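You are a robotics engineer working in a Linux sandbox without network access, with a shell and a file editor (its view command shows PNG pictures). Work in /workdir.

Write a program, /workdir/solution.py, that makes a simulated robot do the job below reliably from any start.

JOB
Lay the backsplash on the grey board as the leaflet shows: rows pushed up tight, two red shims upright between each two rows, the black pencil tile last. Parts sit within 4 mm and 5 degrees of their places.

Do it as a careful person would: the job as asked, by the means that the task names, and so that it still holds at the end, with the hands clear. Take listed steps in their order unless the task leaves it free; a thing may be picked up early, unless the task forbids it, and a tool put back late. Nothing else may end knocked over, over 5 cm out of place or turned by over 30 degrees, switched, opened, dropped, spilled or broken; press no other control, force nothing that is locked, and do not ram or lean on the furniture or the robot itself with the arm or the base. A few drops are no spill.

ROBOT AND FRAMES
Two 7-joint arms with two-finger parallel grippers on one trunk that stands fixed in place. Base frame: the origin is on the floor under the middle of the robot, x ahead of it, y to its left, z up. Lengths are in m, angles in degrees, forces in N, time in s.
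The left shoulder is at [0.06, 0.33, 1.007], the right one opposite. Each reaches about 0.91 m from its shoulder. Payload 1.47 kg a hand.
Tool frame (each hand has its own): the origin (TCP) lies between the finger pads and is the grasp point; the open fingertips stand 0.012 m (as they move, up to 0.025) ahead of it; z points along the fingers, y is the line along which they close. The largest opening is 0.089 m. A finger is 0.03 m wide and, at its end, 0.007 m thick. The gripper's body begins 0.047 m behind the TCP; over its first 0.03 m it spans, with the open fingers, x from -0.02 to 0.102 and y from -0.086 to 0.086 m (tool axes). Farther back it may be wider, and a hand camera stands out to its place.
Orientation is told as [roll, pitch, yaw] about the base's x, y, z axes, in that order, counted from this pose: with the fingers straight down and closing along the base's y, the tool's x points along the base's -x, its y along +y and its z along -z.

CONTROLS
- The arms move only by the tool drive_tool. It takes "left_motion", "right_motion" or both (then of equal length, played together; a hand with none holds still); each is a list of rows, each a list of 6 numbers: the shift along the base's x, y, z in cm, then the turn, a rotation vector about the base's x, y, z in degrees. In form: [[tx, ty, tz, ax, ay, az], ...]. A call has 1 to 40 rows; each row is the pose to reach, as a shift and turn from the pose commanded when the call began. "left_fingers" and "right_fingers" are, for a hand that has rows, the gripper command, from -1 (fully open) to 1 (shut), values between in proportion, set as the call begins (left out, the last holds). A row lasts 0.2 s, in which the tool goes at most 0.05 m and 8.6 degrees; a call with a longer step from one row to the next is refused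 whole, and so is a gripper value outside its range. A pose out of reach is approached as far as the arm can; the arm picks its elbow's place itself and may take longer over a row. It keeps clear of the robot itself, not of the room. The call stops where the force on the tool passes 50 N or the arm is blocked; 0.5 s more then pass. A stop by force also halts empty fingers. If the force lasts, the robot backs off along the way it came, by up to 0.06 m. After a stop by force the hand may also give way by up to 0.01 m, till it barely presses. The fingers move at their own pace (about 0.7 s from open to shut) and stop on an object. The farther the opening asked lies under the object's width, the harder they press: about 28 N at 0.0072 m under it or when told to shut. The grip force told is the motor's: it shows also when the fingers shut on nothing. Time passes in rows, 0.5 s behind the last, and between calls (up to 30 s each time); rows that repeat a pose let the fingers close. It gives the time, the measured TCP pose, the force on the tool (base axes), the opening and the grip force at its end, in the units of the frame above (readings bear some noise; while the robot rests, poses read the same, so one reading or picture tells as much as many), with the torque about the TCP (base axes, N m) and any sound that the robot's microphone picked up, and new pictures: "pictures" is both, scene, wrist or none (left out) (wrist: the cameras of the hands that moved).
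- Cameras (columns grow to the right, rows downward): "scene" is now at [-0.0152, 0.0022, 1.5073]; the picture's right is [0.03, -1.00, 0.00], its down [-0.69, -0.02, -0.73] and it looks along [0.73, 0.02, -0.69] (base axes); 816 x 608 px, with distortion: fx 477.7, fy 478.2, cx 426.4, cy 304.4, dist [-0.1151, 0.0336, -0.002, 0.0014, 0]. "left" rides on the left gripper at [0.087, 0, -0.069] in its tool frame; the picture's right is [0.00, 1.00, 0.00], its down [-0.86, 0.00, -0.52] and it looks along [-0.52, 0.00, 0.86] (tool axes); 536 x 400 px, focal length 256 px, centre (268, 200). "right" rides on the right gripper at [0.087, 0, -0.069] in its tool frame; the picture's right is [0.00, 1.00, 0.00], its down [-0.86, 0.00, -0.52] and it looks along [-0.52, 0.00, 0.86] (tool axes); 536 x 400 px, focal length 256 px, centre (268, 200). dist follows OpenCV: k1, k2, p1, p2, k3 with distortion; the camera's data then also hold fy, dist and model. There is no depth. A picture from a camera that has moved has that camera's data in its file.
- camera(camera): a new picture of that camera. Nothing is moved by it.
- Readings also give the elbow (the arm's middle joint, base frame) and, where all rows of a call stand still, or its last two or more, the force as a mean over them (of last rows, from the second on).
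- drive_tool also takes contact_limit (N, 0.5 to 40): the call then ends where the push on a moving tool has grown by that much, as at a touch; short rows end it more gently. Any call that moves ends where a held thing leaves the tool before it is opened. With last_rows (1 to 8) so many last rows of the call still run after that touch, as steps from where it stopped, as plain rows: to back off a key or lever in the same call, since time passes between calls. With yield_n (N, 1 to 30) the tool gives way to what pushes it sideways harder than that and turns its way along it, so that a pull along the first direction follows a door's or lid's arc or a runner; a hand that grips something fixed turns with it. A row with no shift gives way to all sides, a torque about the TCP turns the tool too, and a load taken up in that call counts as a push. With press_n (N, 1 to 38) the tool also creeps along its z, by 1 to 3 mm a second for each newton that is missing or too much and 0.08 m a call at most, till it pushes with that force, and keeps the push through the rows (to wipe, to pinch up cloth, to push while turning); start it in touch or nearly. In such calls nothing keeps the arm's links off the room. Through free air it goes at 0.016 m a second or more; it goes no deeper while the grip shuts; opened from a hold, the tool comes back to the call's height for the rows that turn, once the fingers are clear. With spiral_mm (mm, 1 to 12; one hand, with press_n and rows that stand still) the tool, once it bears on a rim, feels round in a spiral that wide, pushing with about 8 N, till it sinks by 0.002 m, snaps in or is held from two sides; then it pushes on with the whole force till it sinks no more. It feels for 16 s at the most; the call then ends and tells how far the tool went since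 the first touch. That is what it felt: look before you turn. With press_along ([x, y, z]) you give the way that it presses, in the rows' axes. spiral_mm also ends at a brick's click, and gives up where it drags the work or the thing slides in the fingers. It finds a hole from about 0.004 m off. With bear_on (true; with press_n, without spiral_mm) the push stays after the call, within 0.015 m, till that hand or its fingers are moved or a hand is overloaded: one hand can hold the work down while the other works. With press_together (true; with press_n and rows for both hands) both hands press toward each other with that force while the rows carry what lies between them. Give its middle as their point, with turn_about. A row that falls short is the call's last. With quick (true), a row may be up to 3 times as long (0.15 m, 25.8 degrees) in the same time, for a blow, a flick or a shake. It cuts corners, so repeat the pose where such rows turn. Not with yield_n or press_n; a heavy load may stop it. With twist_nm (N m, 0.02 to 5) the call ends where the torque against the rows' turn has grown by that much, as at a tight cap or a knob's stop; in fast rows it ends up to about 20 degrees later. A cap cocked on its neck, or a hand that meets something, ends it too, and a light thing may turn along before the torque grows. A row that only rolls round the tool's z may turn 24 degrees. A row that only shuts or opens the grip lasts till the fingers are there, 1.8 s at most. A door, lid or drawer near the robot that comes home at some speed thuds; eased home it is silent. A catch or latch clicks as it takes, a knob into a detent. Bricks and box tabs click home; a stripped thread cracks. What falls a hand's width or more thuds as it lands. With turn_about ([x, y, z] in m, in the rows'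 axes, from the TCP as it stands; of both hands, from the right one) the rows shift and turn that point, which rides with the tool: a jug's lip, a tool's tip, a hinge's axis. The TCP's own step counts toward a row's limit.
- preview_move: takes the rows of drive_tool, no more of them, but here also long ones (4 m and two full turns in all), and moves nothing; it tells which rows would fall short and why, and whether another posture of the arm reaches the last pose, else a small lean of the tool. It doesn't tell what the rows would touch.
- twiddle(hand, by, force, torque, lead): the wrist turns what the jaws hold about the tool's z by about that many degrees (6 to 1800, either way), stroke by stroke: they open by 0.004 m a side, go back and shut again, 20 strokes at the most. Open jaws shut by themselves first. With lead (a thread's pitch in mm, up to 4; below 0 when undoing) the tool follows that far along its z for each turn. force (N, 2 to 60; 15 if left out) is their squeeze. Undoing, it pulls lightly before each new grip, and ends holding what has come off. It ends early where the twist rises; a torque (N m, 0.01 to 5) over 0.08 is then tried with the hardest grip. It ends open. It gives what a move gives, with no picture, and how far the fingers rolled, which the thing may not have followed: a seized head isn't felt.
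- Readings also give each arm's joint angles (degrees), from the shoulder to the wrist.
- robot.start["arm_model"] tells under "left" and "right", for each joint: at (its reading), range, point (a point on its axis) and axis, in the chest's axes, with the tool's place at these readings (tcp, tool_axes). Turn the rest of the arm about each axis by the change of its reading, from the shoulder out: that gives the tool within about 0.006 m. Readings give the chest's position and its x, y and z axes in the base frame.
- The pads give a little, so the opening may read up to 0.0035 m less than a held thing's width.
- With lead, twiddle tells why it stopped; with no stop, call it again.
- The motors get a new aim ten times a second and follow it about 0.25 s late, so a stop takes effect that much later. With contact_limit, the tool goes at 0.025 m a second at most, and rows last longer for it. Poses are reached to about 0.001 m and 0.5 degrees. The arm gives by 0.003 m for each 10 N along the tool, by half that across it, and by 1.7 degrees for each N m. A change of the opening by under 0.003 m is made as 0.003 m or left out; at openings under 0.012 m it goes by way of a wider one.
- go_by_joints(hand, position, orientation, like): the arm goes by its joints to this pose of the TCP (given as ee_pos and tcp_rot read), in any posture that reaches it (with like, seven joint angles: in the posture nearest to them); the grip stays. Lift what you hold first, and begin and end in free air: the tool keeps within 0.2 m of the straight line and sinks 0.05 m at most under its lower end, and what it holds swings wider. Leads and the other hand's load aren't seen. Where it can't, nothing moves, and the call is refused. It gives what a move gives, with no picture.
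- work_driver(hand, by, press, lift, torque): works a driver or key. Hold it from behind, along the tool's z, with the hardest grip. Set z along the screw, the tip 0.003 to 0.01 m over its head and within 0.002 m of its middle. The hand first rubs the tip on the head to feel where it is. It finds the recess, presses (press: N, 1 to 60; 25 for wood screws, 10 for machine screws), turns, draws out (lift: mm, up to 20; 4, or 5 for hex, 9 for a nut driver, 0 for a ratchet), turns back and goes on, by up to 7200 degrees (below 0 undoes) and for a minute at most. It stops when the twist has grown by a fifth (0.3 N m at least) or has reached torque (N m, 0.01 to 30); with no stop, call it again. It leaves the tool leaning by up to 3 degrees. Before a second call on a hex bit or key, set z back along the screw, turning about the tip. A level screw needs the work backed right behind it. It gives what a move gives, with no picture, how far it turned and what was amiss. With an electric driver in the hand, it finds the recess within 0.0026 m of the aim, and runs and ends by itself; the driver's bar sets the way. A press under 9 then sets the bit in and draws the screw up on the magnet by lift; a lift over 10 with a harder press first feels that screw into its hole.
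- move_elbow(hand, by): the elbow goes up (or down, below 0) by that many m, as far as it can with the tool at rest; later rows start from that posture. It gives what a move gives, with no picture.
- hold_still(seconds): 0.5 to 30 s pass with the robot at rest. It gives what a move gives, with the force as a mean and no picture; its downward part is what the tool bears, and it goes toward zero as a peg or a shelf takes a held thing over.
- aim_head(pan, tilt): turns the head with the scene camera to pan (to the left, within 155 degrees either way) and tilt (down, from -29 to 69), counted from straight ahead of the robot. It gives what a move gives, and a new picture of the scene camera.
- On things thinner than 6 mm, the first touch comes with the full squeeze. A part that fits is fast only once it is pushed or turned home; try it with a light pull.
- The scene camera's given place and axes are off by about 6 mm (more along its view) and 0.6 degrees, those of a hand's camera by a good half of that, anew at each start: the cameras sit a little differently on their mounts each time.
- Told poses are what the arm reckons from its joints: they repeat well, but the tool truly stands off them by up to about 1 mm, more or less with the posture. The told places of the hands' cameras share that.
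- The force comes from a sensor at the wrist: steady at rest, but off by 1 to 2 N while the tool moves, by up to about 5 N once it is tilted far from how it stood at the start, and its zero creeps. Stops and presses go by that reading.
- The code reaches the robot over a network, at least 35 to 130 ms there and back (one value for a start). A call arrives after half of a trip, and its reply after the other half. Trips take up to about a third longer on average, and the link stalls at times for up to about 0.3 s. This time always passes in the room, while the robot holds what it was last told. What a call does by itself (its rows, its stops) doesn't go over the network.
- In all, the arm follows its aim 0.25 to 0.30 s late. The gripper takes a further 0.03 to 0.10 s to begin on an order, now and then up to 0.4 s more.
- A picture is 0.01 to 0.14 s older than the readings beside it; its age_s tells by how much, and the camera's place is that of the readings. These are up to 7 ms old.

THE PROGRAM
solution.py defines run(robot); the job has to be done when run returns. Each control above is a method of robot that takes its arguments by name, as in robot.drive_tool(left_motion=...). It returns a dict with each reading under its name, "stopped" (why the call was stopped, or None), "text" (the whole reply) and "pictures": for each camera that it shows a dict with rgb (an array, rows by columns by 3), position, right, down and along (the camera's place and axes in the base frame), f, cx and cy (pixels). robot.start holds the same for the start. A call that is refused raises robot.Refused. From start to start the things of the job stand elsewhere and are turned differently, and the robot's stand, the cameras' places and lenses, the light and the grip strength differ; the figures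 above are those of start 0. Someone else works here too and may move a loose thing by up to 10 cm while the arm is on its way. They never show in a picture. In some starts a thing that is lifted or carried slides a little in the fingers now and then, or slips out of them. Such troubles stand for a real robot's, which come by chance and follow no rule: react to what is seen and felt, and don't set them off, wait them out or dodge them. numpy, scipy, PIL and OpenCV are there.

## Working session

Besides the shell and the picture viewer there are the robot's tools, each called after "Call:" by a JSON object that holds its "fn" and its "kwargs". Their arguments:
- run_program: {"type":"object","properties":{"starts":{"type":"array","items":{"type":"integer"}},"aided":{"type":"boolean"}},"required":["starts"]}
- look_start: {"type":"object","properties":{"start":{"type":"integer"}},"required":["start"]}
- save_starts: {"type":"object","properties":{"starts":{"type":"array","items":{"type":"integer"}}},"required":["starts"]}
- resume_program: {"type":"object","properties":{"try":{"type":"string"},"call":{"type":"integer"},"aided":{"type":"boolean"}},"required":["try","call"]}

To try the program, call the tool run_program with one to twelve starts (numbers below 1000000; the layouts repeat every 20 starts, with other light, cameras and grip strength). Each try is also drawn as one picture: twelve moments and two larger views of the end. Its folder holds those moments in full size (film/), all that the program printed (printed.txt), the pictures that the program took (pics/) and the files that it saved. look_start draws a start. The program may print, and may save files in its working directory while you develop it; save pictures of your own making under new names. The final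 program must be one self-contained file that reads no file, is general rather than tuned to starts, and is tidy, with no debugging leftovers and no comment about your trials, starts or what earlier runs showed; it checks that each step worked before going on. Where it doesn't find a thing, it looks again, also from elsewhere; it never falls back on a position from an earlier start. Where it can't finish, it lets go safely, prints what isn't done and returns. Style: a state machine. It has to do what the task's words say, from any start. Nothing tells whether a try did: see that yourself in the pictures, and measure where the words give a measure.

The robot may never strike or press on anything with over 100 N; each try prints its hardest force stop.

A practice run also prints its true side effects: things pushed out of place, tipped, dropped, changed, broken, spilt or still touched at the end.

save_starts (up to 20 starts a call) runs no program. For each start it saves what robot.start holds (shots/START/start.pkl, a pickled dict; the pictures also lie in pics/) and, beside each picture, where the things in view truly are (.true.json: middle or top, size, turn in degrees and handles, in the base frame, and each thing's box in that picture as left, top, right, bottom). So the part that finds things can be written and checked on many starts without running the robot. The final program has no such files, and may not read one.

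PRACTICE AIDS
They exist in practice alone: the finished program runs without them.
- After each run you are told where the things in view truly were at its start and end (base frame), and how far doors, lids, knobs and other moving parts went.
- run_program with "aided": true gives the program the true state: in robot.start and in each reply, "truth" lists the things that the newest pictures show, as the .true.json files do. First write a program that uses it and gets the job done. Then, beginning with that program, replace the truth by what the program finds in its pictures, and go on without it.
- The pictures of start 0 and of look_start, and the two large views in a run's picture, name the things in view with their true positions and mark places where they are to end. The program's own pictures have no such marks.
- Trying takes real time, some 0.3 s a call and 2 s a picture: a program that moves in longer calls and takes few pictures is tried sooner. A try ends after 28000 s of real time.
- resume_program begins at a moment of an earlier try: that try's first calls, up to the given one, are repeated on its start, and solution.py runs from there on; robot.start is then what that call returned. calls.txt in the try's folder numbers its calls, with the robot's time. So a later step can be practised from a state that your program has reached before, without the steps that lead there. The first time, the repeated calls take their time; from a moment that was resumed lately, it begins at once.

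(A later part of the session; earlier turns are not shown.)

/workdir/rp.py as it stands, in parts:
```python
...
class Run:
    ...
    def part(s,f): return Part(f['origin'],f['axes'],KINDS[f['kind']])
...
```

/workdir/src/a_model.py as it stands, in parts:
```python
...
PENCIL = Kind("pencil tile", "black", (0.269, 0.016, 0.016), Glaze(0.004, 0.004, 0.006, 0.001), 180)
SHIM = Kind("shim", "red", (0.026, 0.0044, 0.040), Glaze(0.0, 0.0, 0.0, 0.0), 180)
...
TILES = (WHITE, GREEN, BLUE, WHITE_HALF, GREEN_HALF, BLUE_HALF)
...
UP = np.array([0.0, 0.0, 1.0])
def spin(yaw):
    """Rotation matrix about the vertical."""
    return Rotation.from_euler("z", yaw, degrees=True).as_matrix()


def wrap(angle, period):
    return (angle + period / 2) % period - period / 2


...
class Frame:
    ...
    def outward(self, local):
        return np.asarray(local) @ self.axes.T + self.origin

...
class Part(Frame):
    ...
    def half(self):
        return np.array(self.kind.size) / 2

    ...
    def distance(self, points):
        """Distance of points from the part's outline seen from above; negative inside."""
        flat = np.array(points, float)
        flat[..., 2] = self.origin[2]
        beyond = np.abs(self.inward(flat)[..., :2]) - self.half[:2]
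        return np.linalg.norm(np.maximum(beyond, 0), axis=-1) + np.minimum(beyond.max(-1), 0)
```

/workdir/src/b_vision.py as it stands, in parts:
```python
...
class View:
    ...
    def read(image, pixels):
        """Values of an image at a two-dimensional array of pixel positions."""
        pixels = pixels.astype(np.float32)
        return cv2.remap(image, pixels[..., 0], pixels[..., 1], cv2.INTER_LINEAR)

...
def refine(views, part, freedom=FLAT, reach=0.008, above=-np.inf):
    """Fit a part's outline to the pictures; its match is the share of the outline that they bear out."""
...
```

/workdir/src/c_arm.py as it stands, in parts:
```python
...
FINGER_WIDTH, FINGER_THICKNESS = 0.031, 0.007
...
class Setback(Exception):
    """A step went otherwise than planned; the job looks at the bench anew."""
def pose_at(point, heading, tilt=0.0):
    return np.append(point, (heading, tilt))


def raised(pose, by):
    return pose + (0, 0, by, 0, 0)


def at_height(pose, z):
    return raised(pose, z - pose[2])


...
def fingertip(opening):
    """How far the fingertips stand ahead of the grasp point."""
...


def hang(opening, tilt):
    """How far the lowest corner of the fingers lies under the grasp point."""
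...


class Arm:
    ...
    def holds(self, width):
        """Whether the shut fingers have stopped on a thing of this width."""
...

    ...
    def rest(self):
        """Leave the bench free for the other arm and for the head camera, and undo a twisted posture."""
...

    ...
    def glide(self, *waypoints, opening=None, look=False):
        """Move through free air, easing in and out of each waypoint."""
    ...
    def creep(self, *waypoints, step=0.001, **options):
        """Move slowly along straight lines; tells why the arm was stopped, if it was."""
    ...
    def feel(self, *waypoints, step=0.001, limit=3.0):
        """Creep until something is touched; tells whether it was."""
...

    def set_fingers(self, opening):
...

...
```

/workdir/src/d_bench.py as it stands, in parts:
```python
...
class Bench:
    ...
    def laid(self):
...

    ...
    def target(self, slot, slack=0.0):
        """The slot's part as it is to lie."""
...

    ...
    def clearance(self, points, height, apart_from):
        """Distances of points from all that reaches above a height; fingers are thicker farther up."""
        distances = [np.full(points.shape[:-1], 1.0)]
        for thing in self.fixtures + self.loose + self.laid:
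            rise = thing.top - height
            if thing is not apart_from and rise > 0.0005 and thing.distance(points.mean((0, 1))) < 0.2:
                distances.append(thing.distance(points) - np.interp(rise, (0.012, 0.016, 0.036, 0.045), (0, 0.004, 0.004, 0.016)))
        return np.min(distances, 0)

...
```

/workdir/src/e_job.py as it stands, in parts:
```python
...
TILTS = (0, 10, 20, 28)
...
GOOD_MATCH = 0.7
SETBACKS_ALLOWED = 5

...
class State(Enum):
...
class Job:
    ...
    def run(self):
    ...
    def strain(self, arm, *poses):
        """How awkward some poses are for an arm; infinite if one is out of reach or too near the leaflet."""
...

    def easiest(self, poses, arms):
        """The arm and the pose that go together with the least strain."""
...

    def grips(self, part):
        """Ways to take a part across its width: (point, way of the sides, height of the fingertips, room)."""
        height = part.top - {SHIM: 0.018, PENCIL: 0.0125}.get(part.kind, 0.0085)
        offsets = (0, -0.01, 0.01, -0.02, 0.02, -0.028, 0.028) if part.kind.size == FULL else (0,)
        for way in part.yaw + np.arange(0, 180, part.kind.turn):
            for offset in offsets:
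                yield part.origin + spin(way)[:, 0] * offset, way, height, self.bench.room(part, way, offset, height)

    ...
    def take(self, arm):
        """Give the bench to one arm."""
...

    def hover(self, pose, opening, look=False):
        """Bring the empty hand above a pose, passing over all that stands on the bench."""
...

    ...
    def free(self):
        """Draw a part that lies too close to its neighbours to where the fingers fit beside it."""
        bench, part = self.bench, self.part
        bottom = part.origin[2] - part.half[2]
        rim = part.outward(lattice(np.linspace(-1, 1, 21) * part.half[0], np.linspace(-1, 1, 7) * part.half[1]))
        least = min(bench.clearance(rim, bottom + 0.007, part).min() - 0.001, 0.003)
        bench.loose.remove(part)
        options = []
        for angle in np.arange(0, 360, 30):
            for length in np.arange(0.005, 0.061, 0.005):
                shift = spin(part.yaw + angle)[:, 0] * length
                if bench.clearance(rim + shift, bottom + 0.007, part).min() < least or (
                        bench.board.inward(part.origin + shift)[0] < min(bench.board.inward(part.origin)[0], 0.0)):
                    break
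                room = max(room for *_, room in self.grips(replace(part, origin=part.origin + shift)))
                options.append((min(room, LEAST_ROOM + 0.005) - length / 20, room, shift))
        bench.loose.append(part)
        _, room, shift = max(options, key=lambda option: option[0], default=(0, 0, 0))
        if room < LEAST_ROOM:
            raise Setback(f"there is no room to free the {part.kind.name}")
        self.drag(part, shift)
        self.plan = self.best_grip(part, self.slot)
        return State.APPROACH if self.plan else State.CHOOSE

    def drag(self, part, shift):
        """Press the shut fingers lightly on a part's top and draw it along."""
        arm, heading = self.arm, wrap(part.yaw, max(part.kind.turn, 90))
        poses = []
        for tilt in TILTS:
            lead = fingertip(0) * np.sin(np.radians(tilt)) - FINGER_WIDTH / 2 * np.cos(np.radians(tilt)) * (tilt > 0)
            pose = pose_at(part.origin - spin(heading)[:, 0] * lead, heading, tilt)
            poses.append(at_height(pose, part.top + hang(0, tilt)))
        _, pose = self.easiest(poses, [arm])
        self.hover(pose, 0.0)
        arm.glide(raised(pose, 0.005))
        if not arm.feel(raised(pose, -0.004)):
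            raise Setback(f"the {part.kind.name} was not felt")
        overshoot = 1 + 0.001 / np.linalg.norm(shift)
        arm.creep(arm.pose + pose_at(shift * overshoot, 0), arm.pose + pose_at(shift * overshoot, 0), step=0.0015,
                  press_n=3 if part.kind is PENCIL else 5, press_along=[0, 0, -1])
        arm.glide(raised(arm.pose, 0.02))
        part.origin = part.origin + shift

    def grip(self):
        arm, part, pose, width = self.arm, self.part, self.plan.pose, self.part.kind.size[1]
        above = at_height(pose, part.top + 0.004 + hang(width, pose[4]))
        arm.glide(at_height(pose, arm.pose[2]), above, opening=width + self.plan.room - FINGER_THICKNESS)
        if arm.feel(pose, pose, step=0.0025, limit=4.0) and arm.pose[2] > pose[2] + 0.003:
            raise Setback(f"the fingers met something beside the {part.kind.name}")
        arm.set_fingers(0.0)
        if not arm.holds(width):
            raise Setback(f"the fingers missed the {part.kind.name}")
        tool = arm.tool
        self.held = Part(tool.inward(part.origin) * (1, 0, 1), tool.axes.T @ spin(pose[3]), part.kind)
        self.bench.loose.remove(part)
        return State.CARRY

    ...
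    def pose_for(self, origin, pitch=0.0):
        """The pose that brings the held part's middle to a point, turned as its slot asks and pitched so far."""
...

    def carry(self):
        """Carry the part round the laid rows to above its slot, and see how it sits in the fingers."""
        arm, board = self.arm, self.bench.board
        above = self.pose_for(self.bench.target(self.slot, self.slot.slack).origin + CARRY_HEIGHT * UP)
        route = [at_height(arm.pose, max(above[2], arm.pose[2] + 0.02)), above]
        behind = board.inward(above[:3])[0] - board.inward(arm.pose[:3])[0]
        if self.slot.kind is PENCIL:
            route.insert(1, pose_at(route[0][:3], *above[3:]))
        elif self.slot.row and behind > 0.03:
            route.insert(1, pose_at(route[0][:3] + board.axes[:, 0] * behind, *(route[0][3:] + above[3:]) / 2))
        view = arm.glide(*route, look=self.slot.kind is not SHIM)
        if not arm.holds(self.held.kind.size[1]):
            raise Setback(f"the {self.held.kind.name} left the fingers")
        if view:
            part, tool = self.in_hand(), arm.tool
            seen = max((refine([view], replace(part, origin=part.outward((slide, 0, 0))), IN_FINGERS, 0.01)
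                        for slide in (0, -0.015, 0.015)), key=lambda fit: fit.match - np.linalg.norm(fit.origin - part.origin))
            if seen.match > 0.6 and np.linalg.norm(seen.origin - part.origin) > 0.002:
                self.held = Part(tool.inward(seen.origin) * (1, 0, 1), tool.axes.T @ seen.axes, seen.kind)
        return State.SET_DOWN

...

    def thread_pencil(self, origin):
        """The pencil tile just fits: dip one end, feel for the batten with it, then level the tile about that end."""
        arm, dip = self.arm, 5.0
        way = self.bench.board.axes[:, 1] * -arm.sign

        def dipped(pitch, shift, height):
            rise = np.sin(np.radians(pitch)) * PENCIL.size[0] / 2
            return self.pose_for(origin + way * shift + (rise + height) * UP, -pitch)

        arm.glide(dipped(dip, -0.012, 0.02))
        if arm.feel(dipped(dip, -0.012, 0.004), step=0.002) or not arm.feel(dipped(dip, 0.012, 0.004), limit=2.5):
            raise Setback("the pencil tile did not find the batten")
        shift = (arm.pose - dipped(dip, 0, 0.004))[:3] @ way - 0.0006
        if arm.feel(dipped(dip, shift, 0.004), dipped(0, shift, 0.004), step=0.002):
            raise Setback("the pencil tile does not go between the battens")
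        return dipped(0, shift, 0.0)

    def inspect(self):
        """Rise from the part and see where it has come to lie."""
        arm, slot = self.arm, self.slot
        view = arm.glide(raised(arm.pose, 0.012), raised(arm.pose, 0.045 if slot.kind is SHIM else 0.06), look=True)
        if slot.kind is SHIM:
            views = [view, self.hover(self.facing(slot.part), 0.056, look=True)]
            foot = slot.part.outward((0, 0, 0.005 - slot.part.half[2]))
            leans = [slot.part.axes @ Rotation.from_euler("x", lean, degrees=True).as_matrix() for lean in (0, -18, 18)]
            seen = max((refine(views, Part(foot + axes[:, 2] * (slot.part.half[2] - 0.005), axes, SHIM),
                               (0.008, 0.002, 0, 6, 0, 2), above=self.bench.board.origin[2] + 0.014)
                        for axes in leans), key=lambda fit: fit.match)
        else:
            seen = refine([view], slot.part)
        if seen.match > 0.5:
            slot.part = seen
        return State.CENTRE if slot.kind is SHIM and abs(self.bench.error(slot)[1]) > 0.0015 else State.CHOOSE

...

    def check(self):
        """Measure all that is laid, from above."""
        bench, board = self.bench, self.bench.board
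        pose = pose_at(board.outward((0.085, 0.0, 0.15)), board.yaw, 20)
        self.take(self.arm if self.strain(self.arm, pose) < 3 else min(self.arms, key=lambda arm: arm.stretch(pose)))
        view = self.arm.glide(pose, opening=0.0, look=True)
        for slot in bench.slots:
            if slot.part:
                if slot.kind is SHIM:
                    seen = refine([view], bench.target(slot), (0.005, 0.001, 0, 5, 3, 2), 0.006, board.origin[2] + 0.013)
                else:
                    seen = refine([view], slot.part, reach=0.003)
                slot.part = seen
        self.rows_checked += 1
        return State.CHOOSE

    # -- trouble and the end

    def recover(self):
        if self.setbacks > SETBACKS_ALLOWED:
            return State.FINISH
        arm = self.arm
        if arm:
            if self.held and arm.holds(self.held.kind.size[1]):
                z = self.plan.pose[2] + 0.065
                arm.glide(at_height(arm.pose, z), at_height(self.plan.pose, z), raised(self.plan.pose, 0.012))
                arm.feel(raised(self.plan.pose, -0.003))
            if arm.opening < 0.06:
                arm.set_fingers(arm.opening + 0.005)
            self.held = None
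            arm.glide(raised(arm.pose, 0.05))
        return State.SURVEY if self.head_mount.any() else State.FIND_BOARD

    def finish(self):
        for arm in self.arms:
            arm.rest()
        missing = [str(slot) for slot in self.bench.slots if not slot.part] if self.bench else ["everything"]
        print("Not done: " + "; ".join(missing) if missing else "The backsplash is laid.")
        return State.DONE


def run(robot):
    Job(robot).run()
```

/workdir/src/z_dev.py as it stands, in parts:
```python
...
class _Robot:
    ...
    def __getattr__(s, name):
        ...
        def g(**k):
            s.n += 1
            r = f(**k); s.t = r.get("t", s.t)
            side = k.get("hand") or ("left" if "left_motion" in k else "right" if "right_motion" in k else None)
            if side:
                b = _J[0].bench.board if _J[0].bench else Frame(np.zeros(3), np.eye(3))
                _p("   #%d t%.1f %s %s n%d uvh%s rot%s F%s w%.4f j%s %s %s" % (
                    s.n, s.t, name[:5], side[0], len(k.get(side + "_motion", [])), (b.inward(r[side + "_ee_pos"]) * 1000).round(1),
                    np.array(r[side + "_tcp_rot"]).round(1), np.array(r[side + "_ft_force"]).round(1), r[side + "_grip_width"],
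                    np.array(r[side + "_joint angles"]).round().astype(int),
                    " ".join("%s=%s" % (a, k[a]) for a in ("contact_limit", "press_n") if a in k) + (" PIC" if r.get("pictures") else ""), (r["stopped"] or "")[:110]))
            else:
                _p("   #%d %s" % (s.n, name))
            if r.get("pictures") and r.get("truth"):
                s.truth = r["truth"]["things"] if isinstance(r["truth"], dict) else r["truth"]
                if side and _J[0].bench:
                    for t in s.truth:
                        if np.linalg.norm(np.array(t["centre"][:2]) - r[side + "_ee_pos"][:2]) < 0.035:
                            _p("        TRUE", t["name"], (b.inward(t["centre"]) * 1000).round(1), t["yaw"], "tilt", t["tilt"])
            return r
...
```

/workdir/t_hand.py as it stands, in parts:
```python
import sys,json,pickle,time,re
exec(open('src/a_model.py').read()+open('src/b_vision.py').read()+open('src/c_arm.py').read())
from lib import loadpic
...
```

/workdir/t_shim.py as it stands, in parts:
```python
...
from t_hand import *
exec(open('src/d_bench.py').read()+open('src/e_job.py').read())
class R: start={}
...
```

```bash
cd /workdir && cat > ed.py <<'E'
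F={'A':'src/a_model.py','B':'src/b_vision.py','C':'src/c_arm.py','D':'src/d_bench.py','J':'src/e_job.py','Z':'src/z_dev.py'}
def sub(f,a,b,n=1):
    f=F.get(f,f); s=open(f).read(); assert a in s,(f,a); open(f,'w').write(s.replace(a,b) if n==0 else s.replace(a,b,n))
def between(f,a,b,new):
    f=F.get(f,f); s=open(f).read(); i=s.index(a); j=s.index(b,i) if b else len(s); open(f,'w').write(s[:i]+new+s[j:])
E
python3 - <<'E'
from ed import *
sub('D','''                distances.append(thing.distance(points) - np.interp(rise, (0.012, 0.016, 0.036, 0.045), (0, 0.004, 0.004, 0.016)))''',
'''                bulge = np.interp(rise, (0.0076, 0.008, 0.036, 0.045), (0, 0.007, 0.007, 0.016))
                distances.append(thing.distance(points) - bulge)''')
sub('J','PENCIL: 0.0125}.get(part.kind, 0.0085)','PENCIL: 0.0125}.get(part.kind, 0.0075)')
between('J','    def drag(self, part, shift):','    def grip(self):','''    def drag(self, part, shift, arms):
        """Press the fingertips lightly on a part's top and draw it along."""
        heading, opening, poses = wrap(part.yaw, max(part.kind.turn, 90)), part.half[1], []
        for tilt in TILTS:
            lead = fingertip(opening) * np.sin(np.radians(tilt)) - FINGER_WIDTH / 2 * np.cos(np.radians(tilt)) * (tilt > 0)
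            pose = pose_at(part.origin - spin(heading)[:, 0] * lead, heading, tilt)
            poses.append(at_height(pose, part.top + hang(opening, tilt)))
        arm, pose = self.easiest(poses, arms)
        self.take(arm)
        self.hover(pose, opening)
        arm.glide(raised(pose, 0.008))
        if not arm.feel(raised(pose, -0.008)):
            raise Setback(f"the {part.kind.name} was not felt")
        goal = arm.pose + pose_at(shift * (1 + 0.001 / np.linalg.norm(shift)), 0)
        arm.creep(arm.pose, goal, goal, step=0.0015, press_n=5, press_along=[0, 0, -1])
        arm.glide(raised(arm.pose, 0.02))
        part.origin = part.origin + shift

''')
sub('J','self.drag(part, shift)','self.drag(part, shift, [self.arm])')
sub('J','look=self.slot.kind is not SHIM)','look=self.slot.kind in TILES)')
between('J','    def thread_pencil','    def inspect','''    def thread_pencil(self, origin):
        """The pencil tile just fits: dip one end, feel for the board and the batten with it, then level the tile."""
        arm, way, lever = self.arm, self.bench.board.axes[:, 1] * -self.arm.sign, PENCIL.size[0] / 2
        dip, sag = 5.0, 0.0

        def dipped(pitch, shift, height):
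            rise = np.sin(np.radians(pitch)) * lever
            return self.pose_for(origin + way * shift + (rise + height) * UP, sag - pitch)

        for start in (-0.012, -0.035):
            arm.glide(at_height(arm.pose, dipped(dip, start, 0.025)[2]), dipped(dip, start, 0.025))
            if not arm.feel(dipped(dip, start, -0.02), step=0.0015):
                raise Setback("the pencil tile did not find the board")
            height = arm.pose[2] - dipped(dip, start, 0.0)[2]
            arm.creep(dipped(dip, start, height + 0.003))
            if arm.feel(dipped(dip, start + 0.035, height + 0.003), limit=2.5):
                shift = (arm.pose - dipped(dip, 0.0, 0.0))[:3] @ way - 0.0006
                sag = np.degrees(height / lever)
                arm.creep(dipped(dip + sag, shift, 0.003))
                arm.feel(dipped(0, shift, 0.003), step=0.001)
                return dipped(0, shift, 0.0)
        raise Setback("the pencil tile did not find the batten")

''')
between('J','    def check(self):','def run(robot)','''    def check(self):
        """Measure all that is laid, from above, and go back to whatever is not in its place."""
        bench, board = self.bench, self.bench.board
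        pose = pose_at(board.outward((0.085, 0.0, 0.15)), board.yaw, 20)
        self.take(self.arm if self.strain(self.arm, pose) < 3 else self.easiest([pose], self.arms)[0])
        view = self.arm.glide(pose, opening=0.0, look=True)
        for slot in bench.slots:
            if slot.part and slot.kind is SHIM:
                slot.part = refine([view], bench.target(slot), (0.005, 0.001, 0, 5, 3, 1), 0.006, board.origin[2] + 0.013)
            elif slot.part:
                slot.part = refine([view], slot.part, reach=0.004)
        self.rows_checked += 1
        return State.CHOOSE

    # -- trouble and the end

    def recover(self):
        """Empty the hand without dropping anything, then look at the bench anew or give up."""
        arm = self.arm
        if arm and self.setbacks <= SETBACKS_ALLOWED + 3:
            if self.held and arm.holds(self.held.kind.size[1]):
                z = self.plan.pose[2] + 0.065
                arm.glide(at_height(arm.pose, z), at_height(self.plan.pose, z), raised(self.plan.pose, 0.015))
                arm.feel(raised(self.plan.pose, -0.005))
            if arm.opening < 0.06:
                arm.set_fingers(arm.opening + 0.005)
            self.held = None
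            arm.glide(raised(arm.pose, 0.05))
        if self.setbacks > SETBACKS_ALLOWED:
            return State.FINISH
        return State.SURVEY if self.head_mount.any() else State.FIND_BOARD

    def finish(self):
        for arm in self.arms:
            arm.rest()
        missing = [str(slot) for slot in self.bench.slots if not slot.part] if self.bench else ["everything"]
        print("Not done: " + "; ".join(missing) if missing else "The backsplash is laid.")
        return State.DONE


''')
sub('J','SETBACKS_ALLOWED = 5','SETBACKS_ALLOWED = 4')
sub('Z','(r["stopped"] or "")[:110]','(r["stopped"] or "").replace("the force on the tool changed by as much as was asked","TOUCH").split("; the commanded")[0][:150]')
E
./build.sh
```

```text
1253 solution.py
```

Call:
{"fn": "run_program", "kwargs": {"starts": [27,21,23,24,25,26,28,29], "aided": true}}

```text
start 27: the program ran to its end; ended at 637 s after 266 calls; force stops 0; side effects: none; picture: runs/012_start27/film.png
truly, at the start (base frame, m): white tile middle [0.434, 0.222, 0.745], turned -4.0 degrees; green tile middle [0.446, -0.262, 0.745], turned 24.0 degrees; blue half tile middle [0.554, -0.255, 0.745], turned 29.0 degrees; green half tile middle [0.553, 0.393, 0.745], turned 16.0 degrees; white tile middle [0.593, 0.314, 0.745], turned 0.0 degrees; white tile middle [0.441, 0.394, 0.745], turned -2.0 degrees; tile shim middle [0.715, 0.362, 0.764], turned -90.0 degrees; tile shim middle [0.715, -0.218, 0.764], turned -90.0 degrees; blue tile middle [0.618, -0.402, 0.745], turned 20.0 degrees; white tile middle [0.465, 0.322, 0.745], turned 0.0 degrees; green half tile middle [0.632, -0.263, 0.745], turned -7.0 degrees; tile shim middle [0.715, 0.3, 0.764], turned -90.0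 degrees; tile shim middle [0.715, -0.28, 0.764], turned -90.0 degrees; white half tile middle [0.654, 0.385, 0.745], turned -14.0 degrees; blue tile middle [0.461, -0.367, 0.745], turned 7.0 degrees; white tile middle [0.594, 0.218, 0.745], turned -25.0 degrees
truly, at the end (base frame, m): white tile middle [0.445, 0.092, 0.756], turned -90.0 degrees; green tile middle [0.445, -0.018, 0.756], turned 90.0 degrees; blue half tile middle [0.445, -0.1, 0.756], turned 90.0 degrees; green half tile middle [0.499, 0.119, 0.756], turned -90.0 degrees; white tile middle [0.593, 0.314, 0.745], turned 0.0 degrees; white tile middle [0.441, 0.394, 0.745], turned -2.0 degrees; tile shim middle [0.715, 0.362, 0.764], turned -90.0 degrees; tile shim middle [0.472, -0.099, 0.771], turned -90.0 degrees; blue tile middle [0.603, -0.206, 0.755], turned 49.0 degrees; white tile middle [0.5, 0.037, 0.756], turned -90.0 degrees; green half tile middle [0.633, -0.263, 0.745], turned -7.0 degrees; tile shim middle [0.715, 0.3, 0.764], turned -90.0 degrees; tile shim middle [0.715, -0.28, 0.764], turned -90.0 degrees; white half tile middle [0.654, 0.385, 0.745], turned -14.0 degrees; blue tile middle [0.556, -0.014, 0.756], turned 83.0 degrees; white tile middle [0.499, -0.072, 0.756], turned -90.0 degrees
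  at call 168
Setback in CARRY: the right arm was stopped: stopped in row 26 (right hand): the held thing left the tool; the commanded pose is now the measured one
  at call 190
Setback in SET_DOWN: the blue tile does not go into its place
  at call 214
Setback in SET_DOWN: the blue tile does not go into its place
  at call 238
Setback in SET_DOWN: the blue tile does not go into its place
  at call 262
Setback in SET_DOWN: the blue tile does not go into its place
  at call 263
Setback in RECOVER: the right arm was stopped: stopped in row 14 (right hand): the held thing left the tool; the commanded pose is now the measured one
Not done: blue tile of row 3 at +82 mm; white tile of row 3 at -28 mm; green half tile of row 3 at -110 mm; shim of row 3 at +110 mm; shim of row 3 at -110 mm; white half tile of row 4 at +110 mm; blue tile of row 4 at +28 mm; white tile of row 4 at -82 mm; shim of row 4 at +110 mm; shim of row 4 at -110 mm; pencil tile of row 5 at +0 mm
calls 266 t 636.8 setbacks 6
board [0.4204 0.0099 0.7511] -0.11

start 21: the program ran to its end; ended at 914 s after 366 calls; force stops 0; side effects: none; picture: runs/012_start21/film.png
truly, at the start (base frame, m): white tile middle [0.34, 0.329, 0.745], turned -8.0 degrees; green tile middle [0.321, -0.18, 0.745], turned 0.0 degrees; blue half tile middle [0.417, -0.204, 0.745], turned -88.0 degrees; green half tile middle [0.46, 0.49, 0.745], turned -2.0 degrees; white tile middle [0.483, 0.414, 0.745], turned -2.0 degrees; white tile middle [0.359, 0.538, 0.745], turned 19.0 degrees; tile shim middle [0.615, 0.462, 0.764], turned -90.0 degrees; tile shim middle [0.615, -0.118, 0.764], turned -90.0 degrees; blue tile middle [0.516, -0.288, 0.745], turned 11.0 degrees; white tile middle [0.322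, 0.41, 0.745], turned 6.0 degrees; green half tile middle [0.512, -0.203, 0.745], turned 159.0 degrees; tile shim middle [0.615, 0.4, 0.764], turned -90.0 degrees; tile shim middle [0.615, -0.18, 0.764], turned -90.0 degrees; white half tile middle [0.546, 0.51, 0.745], turned 4.0 degrees; blue tile middle [0.332, -0.291, 0.745], turned 11.0 degrees; white tile middle [0.495, 0.321, 0.745], turned 14.0 degrees
truly, at the end (base frame, m): white tile middle [0.345, 0.193, 0.756], turned -90.0 degrees; green tile middle [0.345, 0.082, 0.756], turned 90.0 degrees; blue half tile middle [0.345, 0.0, 0.756], turned 0.0 degrees; green half tile middle [0.399, 0.219, 0.756], turned -90.0 degrees; white tile middle [0.399, 0.138, 0.756], turned -90.0 degrees; white tile middle [0.508, 0.028, 0.756], turned -90.0 degrees; tile shim middle [0.481, 0.221, 0.771], turned -90.0 degrees; tile shim middle [0.372, 0.001, 0.771], turned -90.0 degrees; blue tile middle [0.453, 0.192, 0.756], turned 90.0 degrees; white tile middle [0.453, 0.081, 0.756], turned -90.0 degrees; green half tile middle [0.453, 0.0, 0.756], turned -90.0 degrees; tile shim middle [0.426, 0.22, 0.771], turned -90.0 degrees; tile shim middle [0.426, 0.0, 0.771], turned -90.0 degrees; white half tile middle [0.508, 0.219, 0.756], turned -90.0 degrees; blue tile middle [0.507, 0.137, 0.756], turned 90.0 degrees; white tile middle [0.399, 0.028, 0.756], turned -90.0 degrees
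The backsplash is laid.
calls 366 t 914.3 setbacks 0
board [0.3202 0.1094 0.751 ] -0.13

start 23: the program ran to its end; ended at 911 s after 371 calls; force stops 0; side effects: none; picture: runs/012_start23/film.png
truly, at the start (base frame, m): white tile middle [0.439, 0.129, 0.745], turned 6.0 degrees; green tile middle [0.455, -0.395, 0.745], turned -2.0 degrees; blue half tile middle [0.563, -0.415, 0.745], turned -19.0 degrees; green half tile middle [0.552, 0.335, 0.745], turned -19.0 degrees; white tile middle [0.582, 0.21, 0.745], turned 14.0 degrees; white tile middle [0.434, 0.315, 0.745], turned 16.0 degrees; tile shim middle [0.715, 0.262, 0.764], turned -90.0 degrees; tile shim middle [0.715, -0.318, 0.764], turned -90.0 degrees; blue tile middle [0.574, -0.517, 0.745], turned -4.0 degrees; white tile middle [0.431, 0.216, 0.745], turned -2.0 degrees; green half tile middle [0.635, -0.415, 0.745], turned -2.0 degrees; tile shim middle [0.715, 0.2, 0.764], turned -90.0 degrees; tile shim middle [0.715, -0.38, 0.764], turned -90.0 degrees; white half tile middle [0.633, 0.291, 0.745], turned 4.0 degrees; blue tile middle [0.438, -0.484, 0.745], turned 7.0 degrees; white tile middle [0.571, 0.097, 0.745], turned 8.0 degrees
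truly, at the end (base frame, m): white tile middle [0.445, -0.01, 0.756], turned -90.0 degrees; green tile middle [0.445, -0.117, 0.756], turned 90.0 degrees; blue half tile middle [0.445, -0.2, 0.756], turned 90.0 degrees; green half tile middle [0.499, 0.02, 0.756], turned -90.0 degrees; white tile middle [0.498, -0.061, 0.756], turned -89.0 degrees; white tile middle [0.553, -0.119, 0.756], turned -89.0 degrees; tile shim middle [0.581, 0.02, 0.771], turned -90.0 degrees; tile shim middle [0.472, -0.2, 0.771], turned -90.0 degrees; blue tile middle [0.606, -0.061, 0.756], turned 90.0 degrees; white tile middle [0.499, -0.171, 0.756], turned -90.0 degrees; green half tile middle [0.553, -0.201, 0.756], turned 90.0 degrees; tile shim middle [0.526, 0.02, 0.771], turned -90.0 degrees; tile shim middle [0.526, -0.2, 0.771], turned -90.0 degrees; white half tile middle [0.608, 0.02, 0.756], turned -90.0 degrees; blue tile middle [0.553, -0.008, 0.756], turned 90.0 degrees; white tile middle [0.608, -0.173, 0.756], turned -90.0 degrees
The backsplash is laid.
calls 371 t 911.1 setbacks 0
board [ 0.4195 -0.0907  0.7506] 0.39

start 24: the program ran to its end; ended at 830 s after 344 calls; force stops 0; side effects: none; picture: runs/012_start24/film.png
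truly, at the start (base frame, m): white tile middle [0.351, 0.124, 0.745], turned -2.0 degrees; green tile middle [0.347, -0.367, 0.745], turned -21.0 degrees; blue half tile middle [0.47, -0.372, 0.745], turned 5.0 degrees; green half tile middle [0.446, 0.294, 0.745], turned 20.0 degrees; white tile middle [0.499, 0.203, 0.745], turned 2.0 degrees; white tile middle [0.328, 0.315, 0.745], turned -16.0 degrees; tile shim middle [0.615, 0.262, 0.764], turned -90.0 degrees; tile shim middle [0.615, -0.318, 0.764], turned -90.0 degrees; blue tile middle [0.519, -0.504, 0.745], turned 2.0 degrees; white tile middle [0.34, 0.21, 0.745], turned -3.0 degrees; green half tile middle [0.545, -0.422, 0.745], turned -17.0 degrees; tile shim middle [0.615, 0.2, 0.764], turned -90.0 degrees; tile shim middle [0.615, -0.38, 0.764], turned -90.0 degrees; white half tile middle [0.526, 0.282, 0.745], turned 6.0 degrees; blue tile middle [0.372, -0.474, 0.745], turned -8.0 degrees; white tile middle [0.517, 0.095, 0.745], turned 2.0 degrees
truly, at the end (base frame, m): white tile middle [0.345, -0.008, 0.756], turned -90.0 degrees; green tile middle [0.345, -0.118, 0.756], turned 90.0 degrees; blue half tile middle [0.345, -0.2, 0.756], turned 90.0 degrees; green half tile middle [0.399, 0.02, 0.756], turned -90.0 degrees; white tile middle [0.399, -0.17, 0.756], turned -90.0 degrees; white tile middle [0.453, -0.119, 0.756], turned -90.0 degrees; tile shim middle [0.609, 0.332, 0.742], turned 6.0 degrees; tile shim middle [0.372, -0.2, 0.771], turned -90.0 degrees; blue tile middle [0.515, -0.062, 0.756], turned 90.0 degrees; white tile middle [0.4, -0.06, 0.756], turned -90.0 degrees; green half tile middle [0.453, -0.199, 0.756], turned 90.0 degrees; tile shim middle [0.426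, 0.02, 0.771], turned -90.0 degrees; tile shim middle [0.426, -0.2, 0.771], turned -90.0 degrees; white half tile middle [0.51, 0.018, 0.756], turned -90.0 degrees; blue tile middle [0.453, -0.009, 0.756], turned 90.0 degrees; white tile middle [0.51, -0.171, 0.756], turned -90.0 degrees
  at call 234
Setback in CARRY: the left arm was stopped: stopped in row 5 (left hand): the held thing left the tool; the commanded pose is now the measured one
  at call 325
Setback in CARRY: the left arm was stopped: stopped in row 5 (left hand): the held thing left the tool; the commanded pose is now the measured one
  at call 330
Setback in APPROACH: the shim is not where it was
  at call 335
Setback in APPROACH: the shim is not where it was
  at call 341
Setback in APPROACH: the shim is not where it was
Not done: shim of row 4 at +110 mm; shim of row 4 at -110 mm; pencil tile of row 5 at +0 mm
calls 344 t 829.5 setbacks 5
board [ 0.3204 -0.0906  0.7511] -0.13

start 25: the program ran to its end; ended at 909 s after 371 calls; force stops 0; side effects: none; picture: runs/012_start25/film.png
truly, at the start (base frame, m): white tile middle [0.484, 0.155, 0.745], turned -3.0 degrees; green tile middle [0.497, -0.327, 0.745], turned 153.0 degrees; blue half tile middle [0.609, -0.29, 0.745], turned 3.0 degrees; green half tile middle [0.614, 0.336, 0.745], turned -5.0 degrees; white tile middle [0.63, 0.255, 0.745], turned 12.0 degrees; white tile middle [0.508, 0.389, 0.745], turned -14.0 degrees; tile shim middle [0.765, 0.312, 0.764], turned -90.0 degrees; tile shim middle [0.765, -0.268, 0.764], turned -90.0 degrees; blue tile middle [0.661, -0.449, 0.745], turned -12.0 degrees; white tile middle [0.498, 0.264, 0.745], turned 5.0 degrees; green half tile middle [0.68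, -0.358, 0.745], turned -1.0 degrees; tile shim middle [0.765, 0.25, 0.764], turned -90.0 degrees; tile shim middle [0.765, -0.33, 0.764], turned -90.0 degrees; white half tile middle [0.687, 0.355, 0.745], turned -7.0 degrees; blue tile middle [0.521, -0.467, 0.745], turned 19.0 degrees; white tile middle [0.646, 0.163, 0.745], turned 0.0 degrees
truly, at the end (base frame, m): white tile middle [0.658, -0.121, 0.756], turned -90.0 degrees; green tile middle [0.495, -0.07, 0.756], turned -90.0 degrees; blue half tile middle [0.495, -0.15, 0.756], turned 90.0 degrees; green half tile middle [0.549, 0.07, 0.756], turned -90.0 degrees; white tile middle [0.548, -0.01, 0.756], turned -89.0 degrees; white tile middle [0.602, -0.067, 0.756], turned -90.0 degrees; tile shim middle [0.522, 0.071, 0.771], turned -90.0 degrees; tile shim middle [0.522, -0.152, 0.771], turned -90.0 degrees; blue tile middle [0.603, 0.043, 0.756], turned 90.0 degrees; white tile middle [0.549, -0.123, 0.756], turned -90.0 degrees; green half tile middle [0.603, -0.15, 0.756], turned 90.0 degrees; tile shim middle [0.576, 0.071, 0.771], turned -90.0 degrees; tile shim middle [0.576, -0.151, 0.771], turned -90.0 degrees; white half tile middle [0.658, 0.07, 0.756], turned -90.0 degrees; blue tile middle [0.656, -0.012, 0.756], turned 90.0 degrees; white tile middle [0.495, 0.042, 0.756], turned -90.0 degrees
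The backsplash is laid.
calls 371 t 908.7 setbacks 0
board [ 0.4687 -0.0406  0.7509] 0.34

start 26: the program ran to its end; ended at 921 s after 372 calls; force stops 0; side effects: none; picture: runs/012_start26/film.png
truly, at the start (base frame, m): white tile middle [0.498, 0.183, 0.745], turned 0.0 degrees; green tile middle [0.517, -0.338, 0.745], turned 2.0 degrees; blue half tile middle [0.616, -0.332, 0.745], turned -83.0 degrees; green half tile middle [0.582, 0.387, 0.745], turned -17.0 degrees; white tile middle [0.667, 0.264, 0.745], turned 4.0 degrees; white tile middle [0.478, 0.379, 0.745], turned -166.0 degrees; tile shim middle [0.765, 0.312, 0.764], turned -90.0 degrees; tile shim middle [0.765, -0.268, 0.764], turned -90.0 degrees; blue tile middle [0.668, -0.436, 0.745], turned 0.0 degrees; white tile middle [0.521, 0.261, 0.745], turned -9.0 degrees; green half tile middle [0.693, -0.337, 0.745], turned -148.0 degrees; tile shim middle [0.765, 0.25, 0.764], turned -90.0 degrees; tile shim middle [0.765, -0.33, 0.764], turned -90.0 degrees; white half tile middle [0.695, 0.366, 0.745], turned 6.0 degrees; blue tile middle [0.539, -0.476, 0.745], turned -25.0 degrees; white tile middle [0.679, 0.166, 0.745], turned -2.0 degrees
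truly, at the end (base frame, m): white tile middle [0.495, 0.041, 0.756], turned -90.0 degrees; green tile middle [0.495, -0.069, 0.756], turned 90.0 degrees; blue half tile middle [0.495, -0.15, 0.756], turned 0.0 degrees; green half tile middle [0.549, 0.07, 0.756], turned -90.0 degrees; white tile middle [0.603, -0.069, 0.756], turned -90.0 degrees; white tile middle [0.658, -0.123, 0.756], turned 90.0 degrees; tile shim middle [0.576, 0.07, 0.771], turned -90.0 degrees; tile shim middle [0.576, -0.151, 0.771], turned -90.0 degrees; blue tile middle [0.603, 0.042, 0.756], turned 90.0 degrees; white tile middle [0.548, -0.011, 0.756], turned -91.0 degrees; green half tile middle [0.603, -0.151, 0.756], turned -90.0 degrees; tile shim middle [0.522, 0.07, 0.771], turned -90.0 degrees; tile shim middle [0.522, -0.151, 0.771], turned -90.0 degrees; white half tile middle [0.658, 0.068, 0.756], turned -90.0 degrees; blue tile middle [0.657, -0.013, 0.756], turned 90.0 degrees; white tile middle [0.549, -0.123, 0.756], turned -90.0 degrees
  at call 47
Setback in GRIP: the fingers met something beside the green tile
The backsplash is laid.
calls 372 t 921.3 setbacks 1
board [ 0.4691 -0.0392  0.7507] 0.12

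start 28: the program ran to its end; ended at 911 s after 370 calls; force stops 0; side effects: none; picture: runs/012_start28/film.png
truly, at the start (base frame, m): white tile middle [0.356, 0.266, 0.745], turned 4.0 degrees; green tile middle [0.358, -0.247, 0.745], turned 5.0 degrees; blue half tile middle [0.46, -0.24, 0.745], turned 0.0 degrees; green half tile middle [0.465, 0.449, 0.745], turned 21.0 degrees; white tile middle [0.481, 0.353, 0.745], turned -1.0 degrees; white tile middle [0.348, 0.483, 0.745], turned -9.0 degrees; tile shim middle [0.615, 0.412, 0.764], turned -90.0 degrees; tile shim middle [0.615, -0.168, 0.764], turned -90.0 degrees; blue tile middle [0.515, -0.321, 0.745], turned 17.0 degrees; white tile middle [0.337, 0.363, 0.745], turned 15.0 degrees; green half tile middle [0.55, -0.236, 0.745], turned 1.0 degrees; tile shim middle [0.615, 0.35, 0.764], turned -90.0 degrees; tile shim middle [0.615, -0.23, 0.764], turned -90.0 degrees; white half tile middle [0.547, 0.459, 0.745], turned -11.0 degrees; blue tile middle [0.353, -0.341, 0.745], turned -30.0 degrees; white tile middle [0.515, 0.258, 0.745], turned 0.0 degrees
truly, at the end (base frame, m): white tile middle [0.345, 0.143, 0.756], turned -90.0 degrees; green tile middle [0.345, 0.032, 0.756], turned 90.0 degrees; blue half tile middle [0.345, -0.05, 0.756], turned 90.0 degrees; green half tile middle [0.399, 0.17, 0.756], turned -90.0 degrees; white tile middle [0.399, -0.023, 0.756], turned -90.0 degrees; white tile middle [0.508, -0.022, 0.756], turned -90.0 degrees; tile shim middle [0.481, 0.169, 0.771], turned -90.0 degrees; tile shim middle [0.372, -0.05, 0.771], turned -90.0 degrees; blue tile middle [0.453, 0.143, 0.756], turned 90.0 degrees; white tile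 middle [0.399, 0.088, 0.756], turned -90.0 degrees; green half tile middle [0.453, -0.051, 0.756], turned 0.0 degrees; tile shim middle [0.426, 0.169, 0.771], turned -90.0 degrees; tile shim middle [0.426, -0.05, 0.771], turned -90.0 degrees; white half tile middle [0.508, 0.169, 0.756], turned -90.0 degrees; blue tile middle [0.507, 0.087, 0.756], turned 90.0 degrees; white tile middle [0.453, 0.032, 0.756], turned -90.0 degrees
  at call 163
Setback in GRIP: the fingers met something beside the blue tile
The backsplash is laid.
calls 370 t 911.3 setbacks 1
board [0.3201 0.0596 0.7509] 0.02

start 29: the program ran to its end; ended at 928 s after 382 calls; force stops 0; side effects: none; picture: runs/012_start29/film.png
truly, at the start (base frame, m): white tile middle [0.359, 0.226, 0.745], turned -11.0 degrees; green tile middle [0.359, -0.273, 0.745], turned 6.0 degrees; blue half tile middle [0.463, -0.268, 0.745], turned 15.0 degrees; green half tile middle [0.461, 0.433, 0.745], turned -17.0 degrees; white tile middle [0.527, 0.321, 0.745], turned 0.0 degrees; white tile middle [0.355, 0.4, 0.745], turned 17.0 degrees; tile shim middle [0.615, 0.362, 0.764], turned -90.0 degrees; tile shim middle [0.615, -0.218, 0.764], turned -90.0 degrees; blue tile middle [0.518, -0.397, 0.745], turned 8.0 degrees; white tile middle [0.341, 0.316, 0.745], turned 0.0 degrees; green half tile middle [0.548, -0.281, 0.745], turned 2.0 degrees; tile shim middle [0.615, 0.3, 0.764], turned -90.0 degrees; tile shim middle [0.615, -0.28, 0.764], turned -90.0 degrees; white half tile middle [0.545, 0.418, 0.745], turned 7.0 degrees; blue tile middle [0.357, -0.368, 0.745], turned -20.0 degrees; white tile middle [0.505, 0.23, 0.745], turned -7.0 degrees
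truly, at the end (base frame, m): white tile middle [0.345, 0.092, 0.756], turned -90.0 degrees; green tile middle [0.345, -0.018, 0.756], turned 90.0 degrees; blue half tile middle [0.345, -0.1, 0.756], turned 90.0 degrees; green half tile middle [0.399, 0.119, 0.756], turned -90.0 degrees; white tile middle [0.453, -0.018, 0.756], turned -90.0 degrees; white tile middle [0.508, -0.072, 0.756], turned -90.0 degrees; tile shim middle [0.481, 0.12, 0.771], turned -90.0 degrees; tile shim middle [0.372, -0.1, 0.771], turned -90.0 degrees; blue tile middle [0.507, 0.038, 0.756], turned 90.0 degrees; white tile middle [0.399, 0.037, 0.756], turned -90.0 degrees; green half tile middle [0.453, -0.101, 0.756], turned 90.0 degrees; tile shim middle [0.426, 0.119, 0.771], turned -90.0 degrees; tile shim middle [0.426, -0.1, 0.771], turned -90.0 degrees; white half tile middle [0.508, 0.12, 0.756], turned -90.0 degrees; blue tile middle [0.453, 0.093, 0.756], turned 90.0 degrees; white tile middle [0.399, -0.072, 0.756], turned -90.0 degrees
  at call 165
Setback in GRIP: the fingers missed the blue tile
  at call 265
Setback in CARRY: the left arm was stopped: stopped in row 5 (left hand): the held thing left the tool; the commanded pose is now the measured one
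The backsplash is laid.
calls 382 t 928.0 setbacks 2
board [0.3206 0.0102 0.7508] 0.12
```

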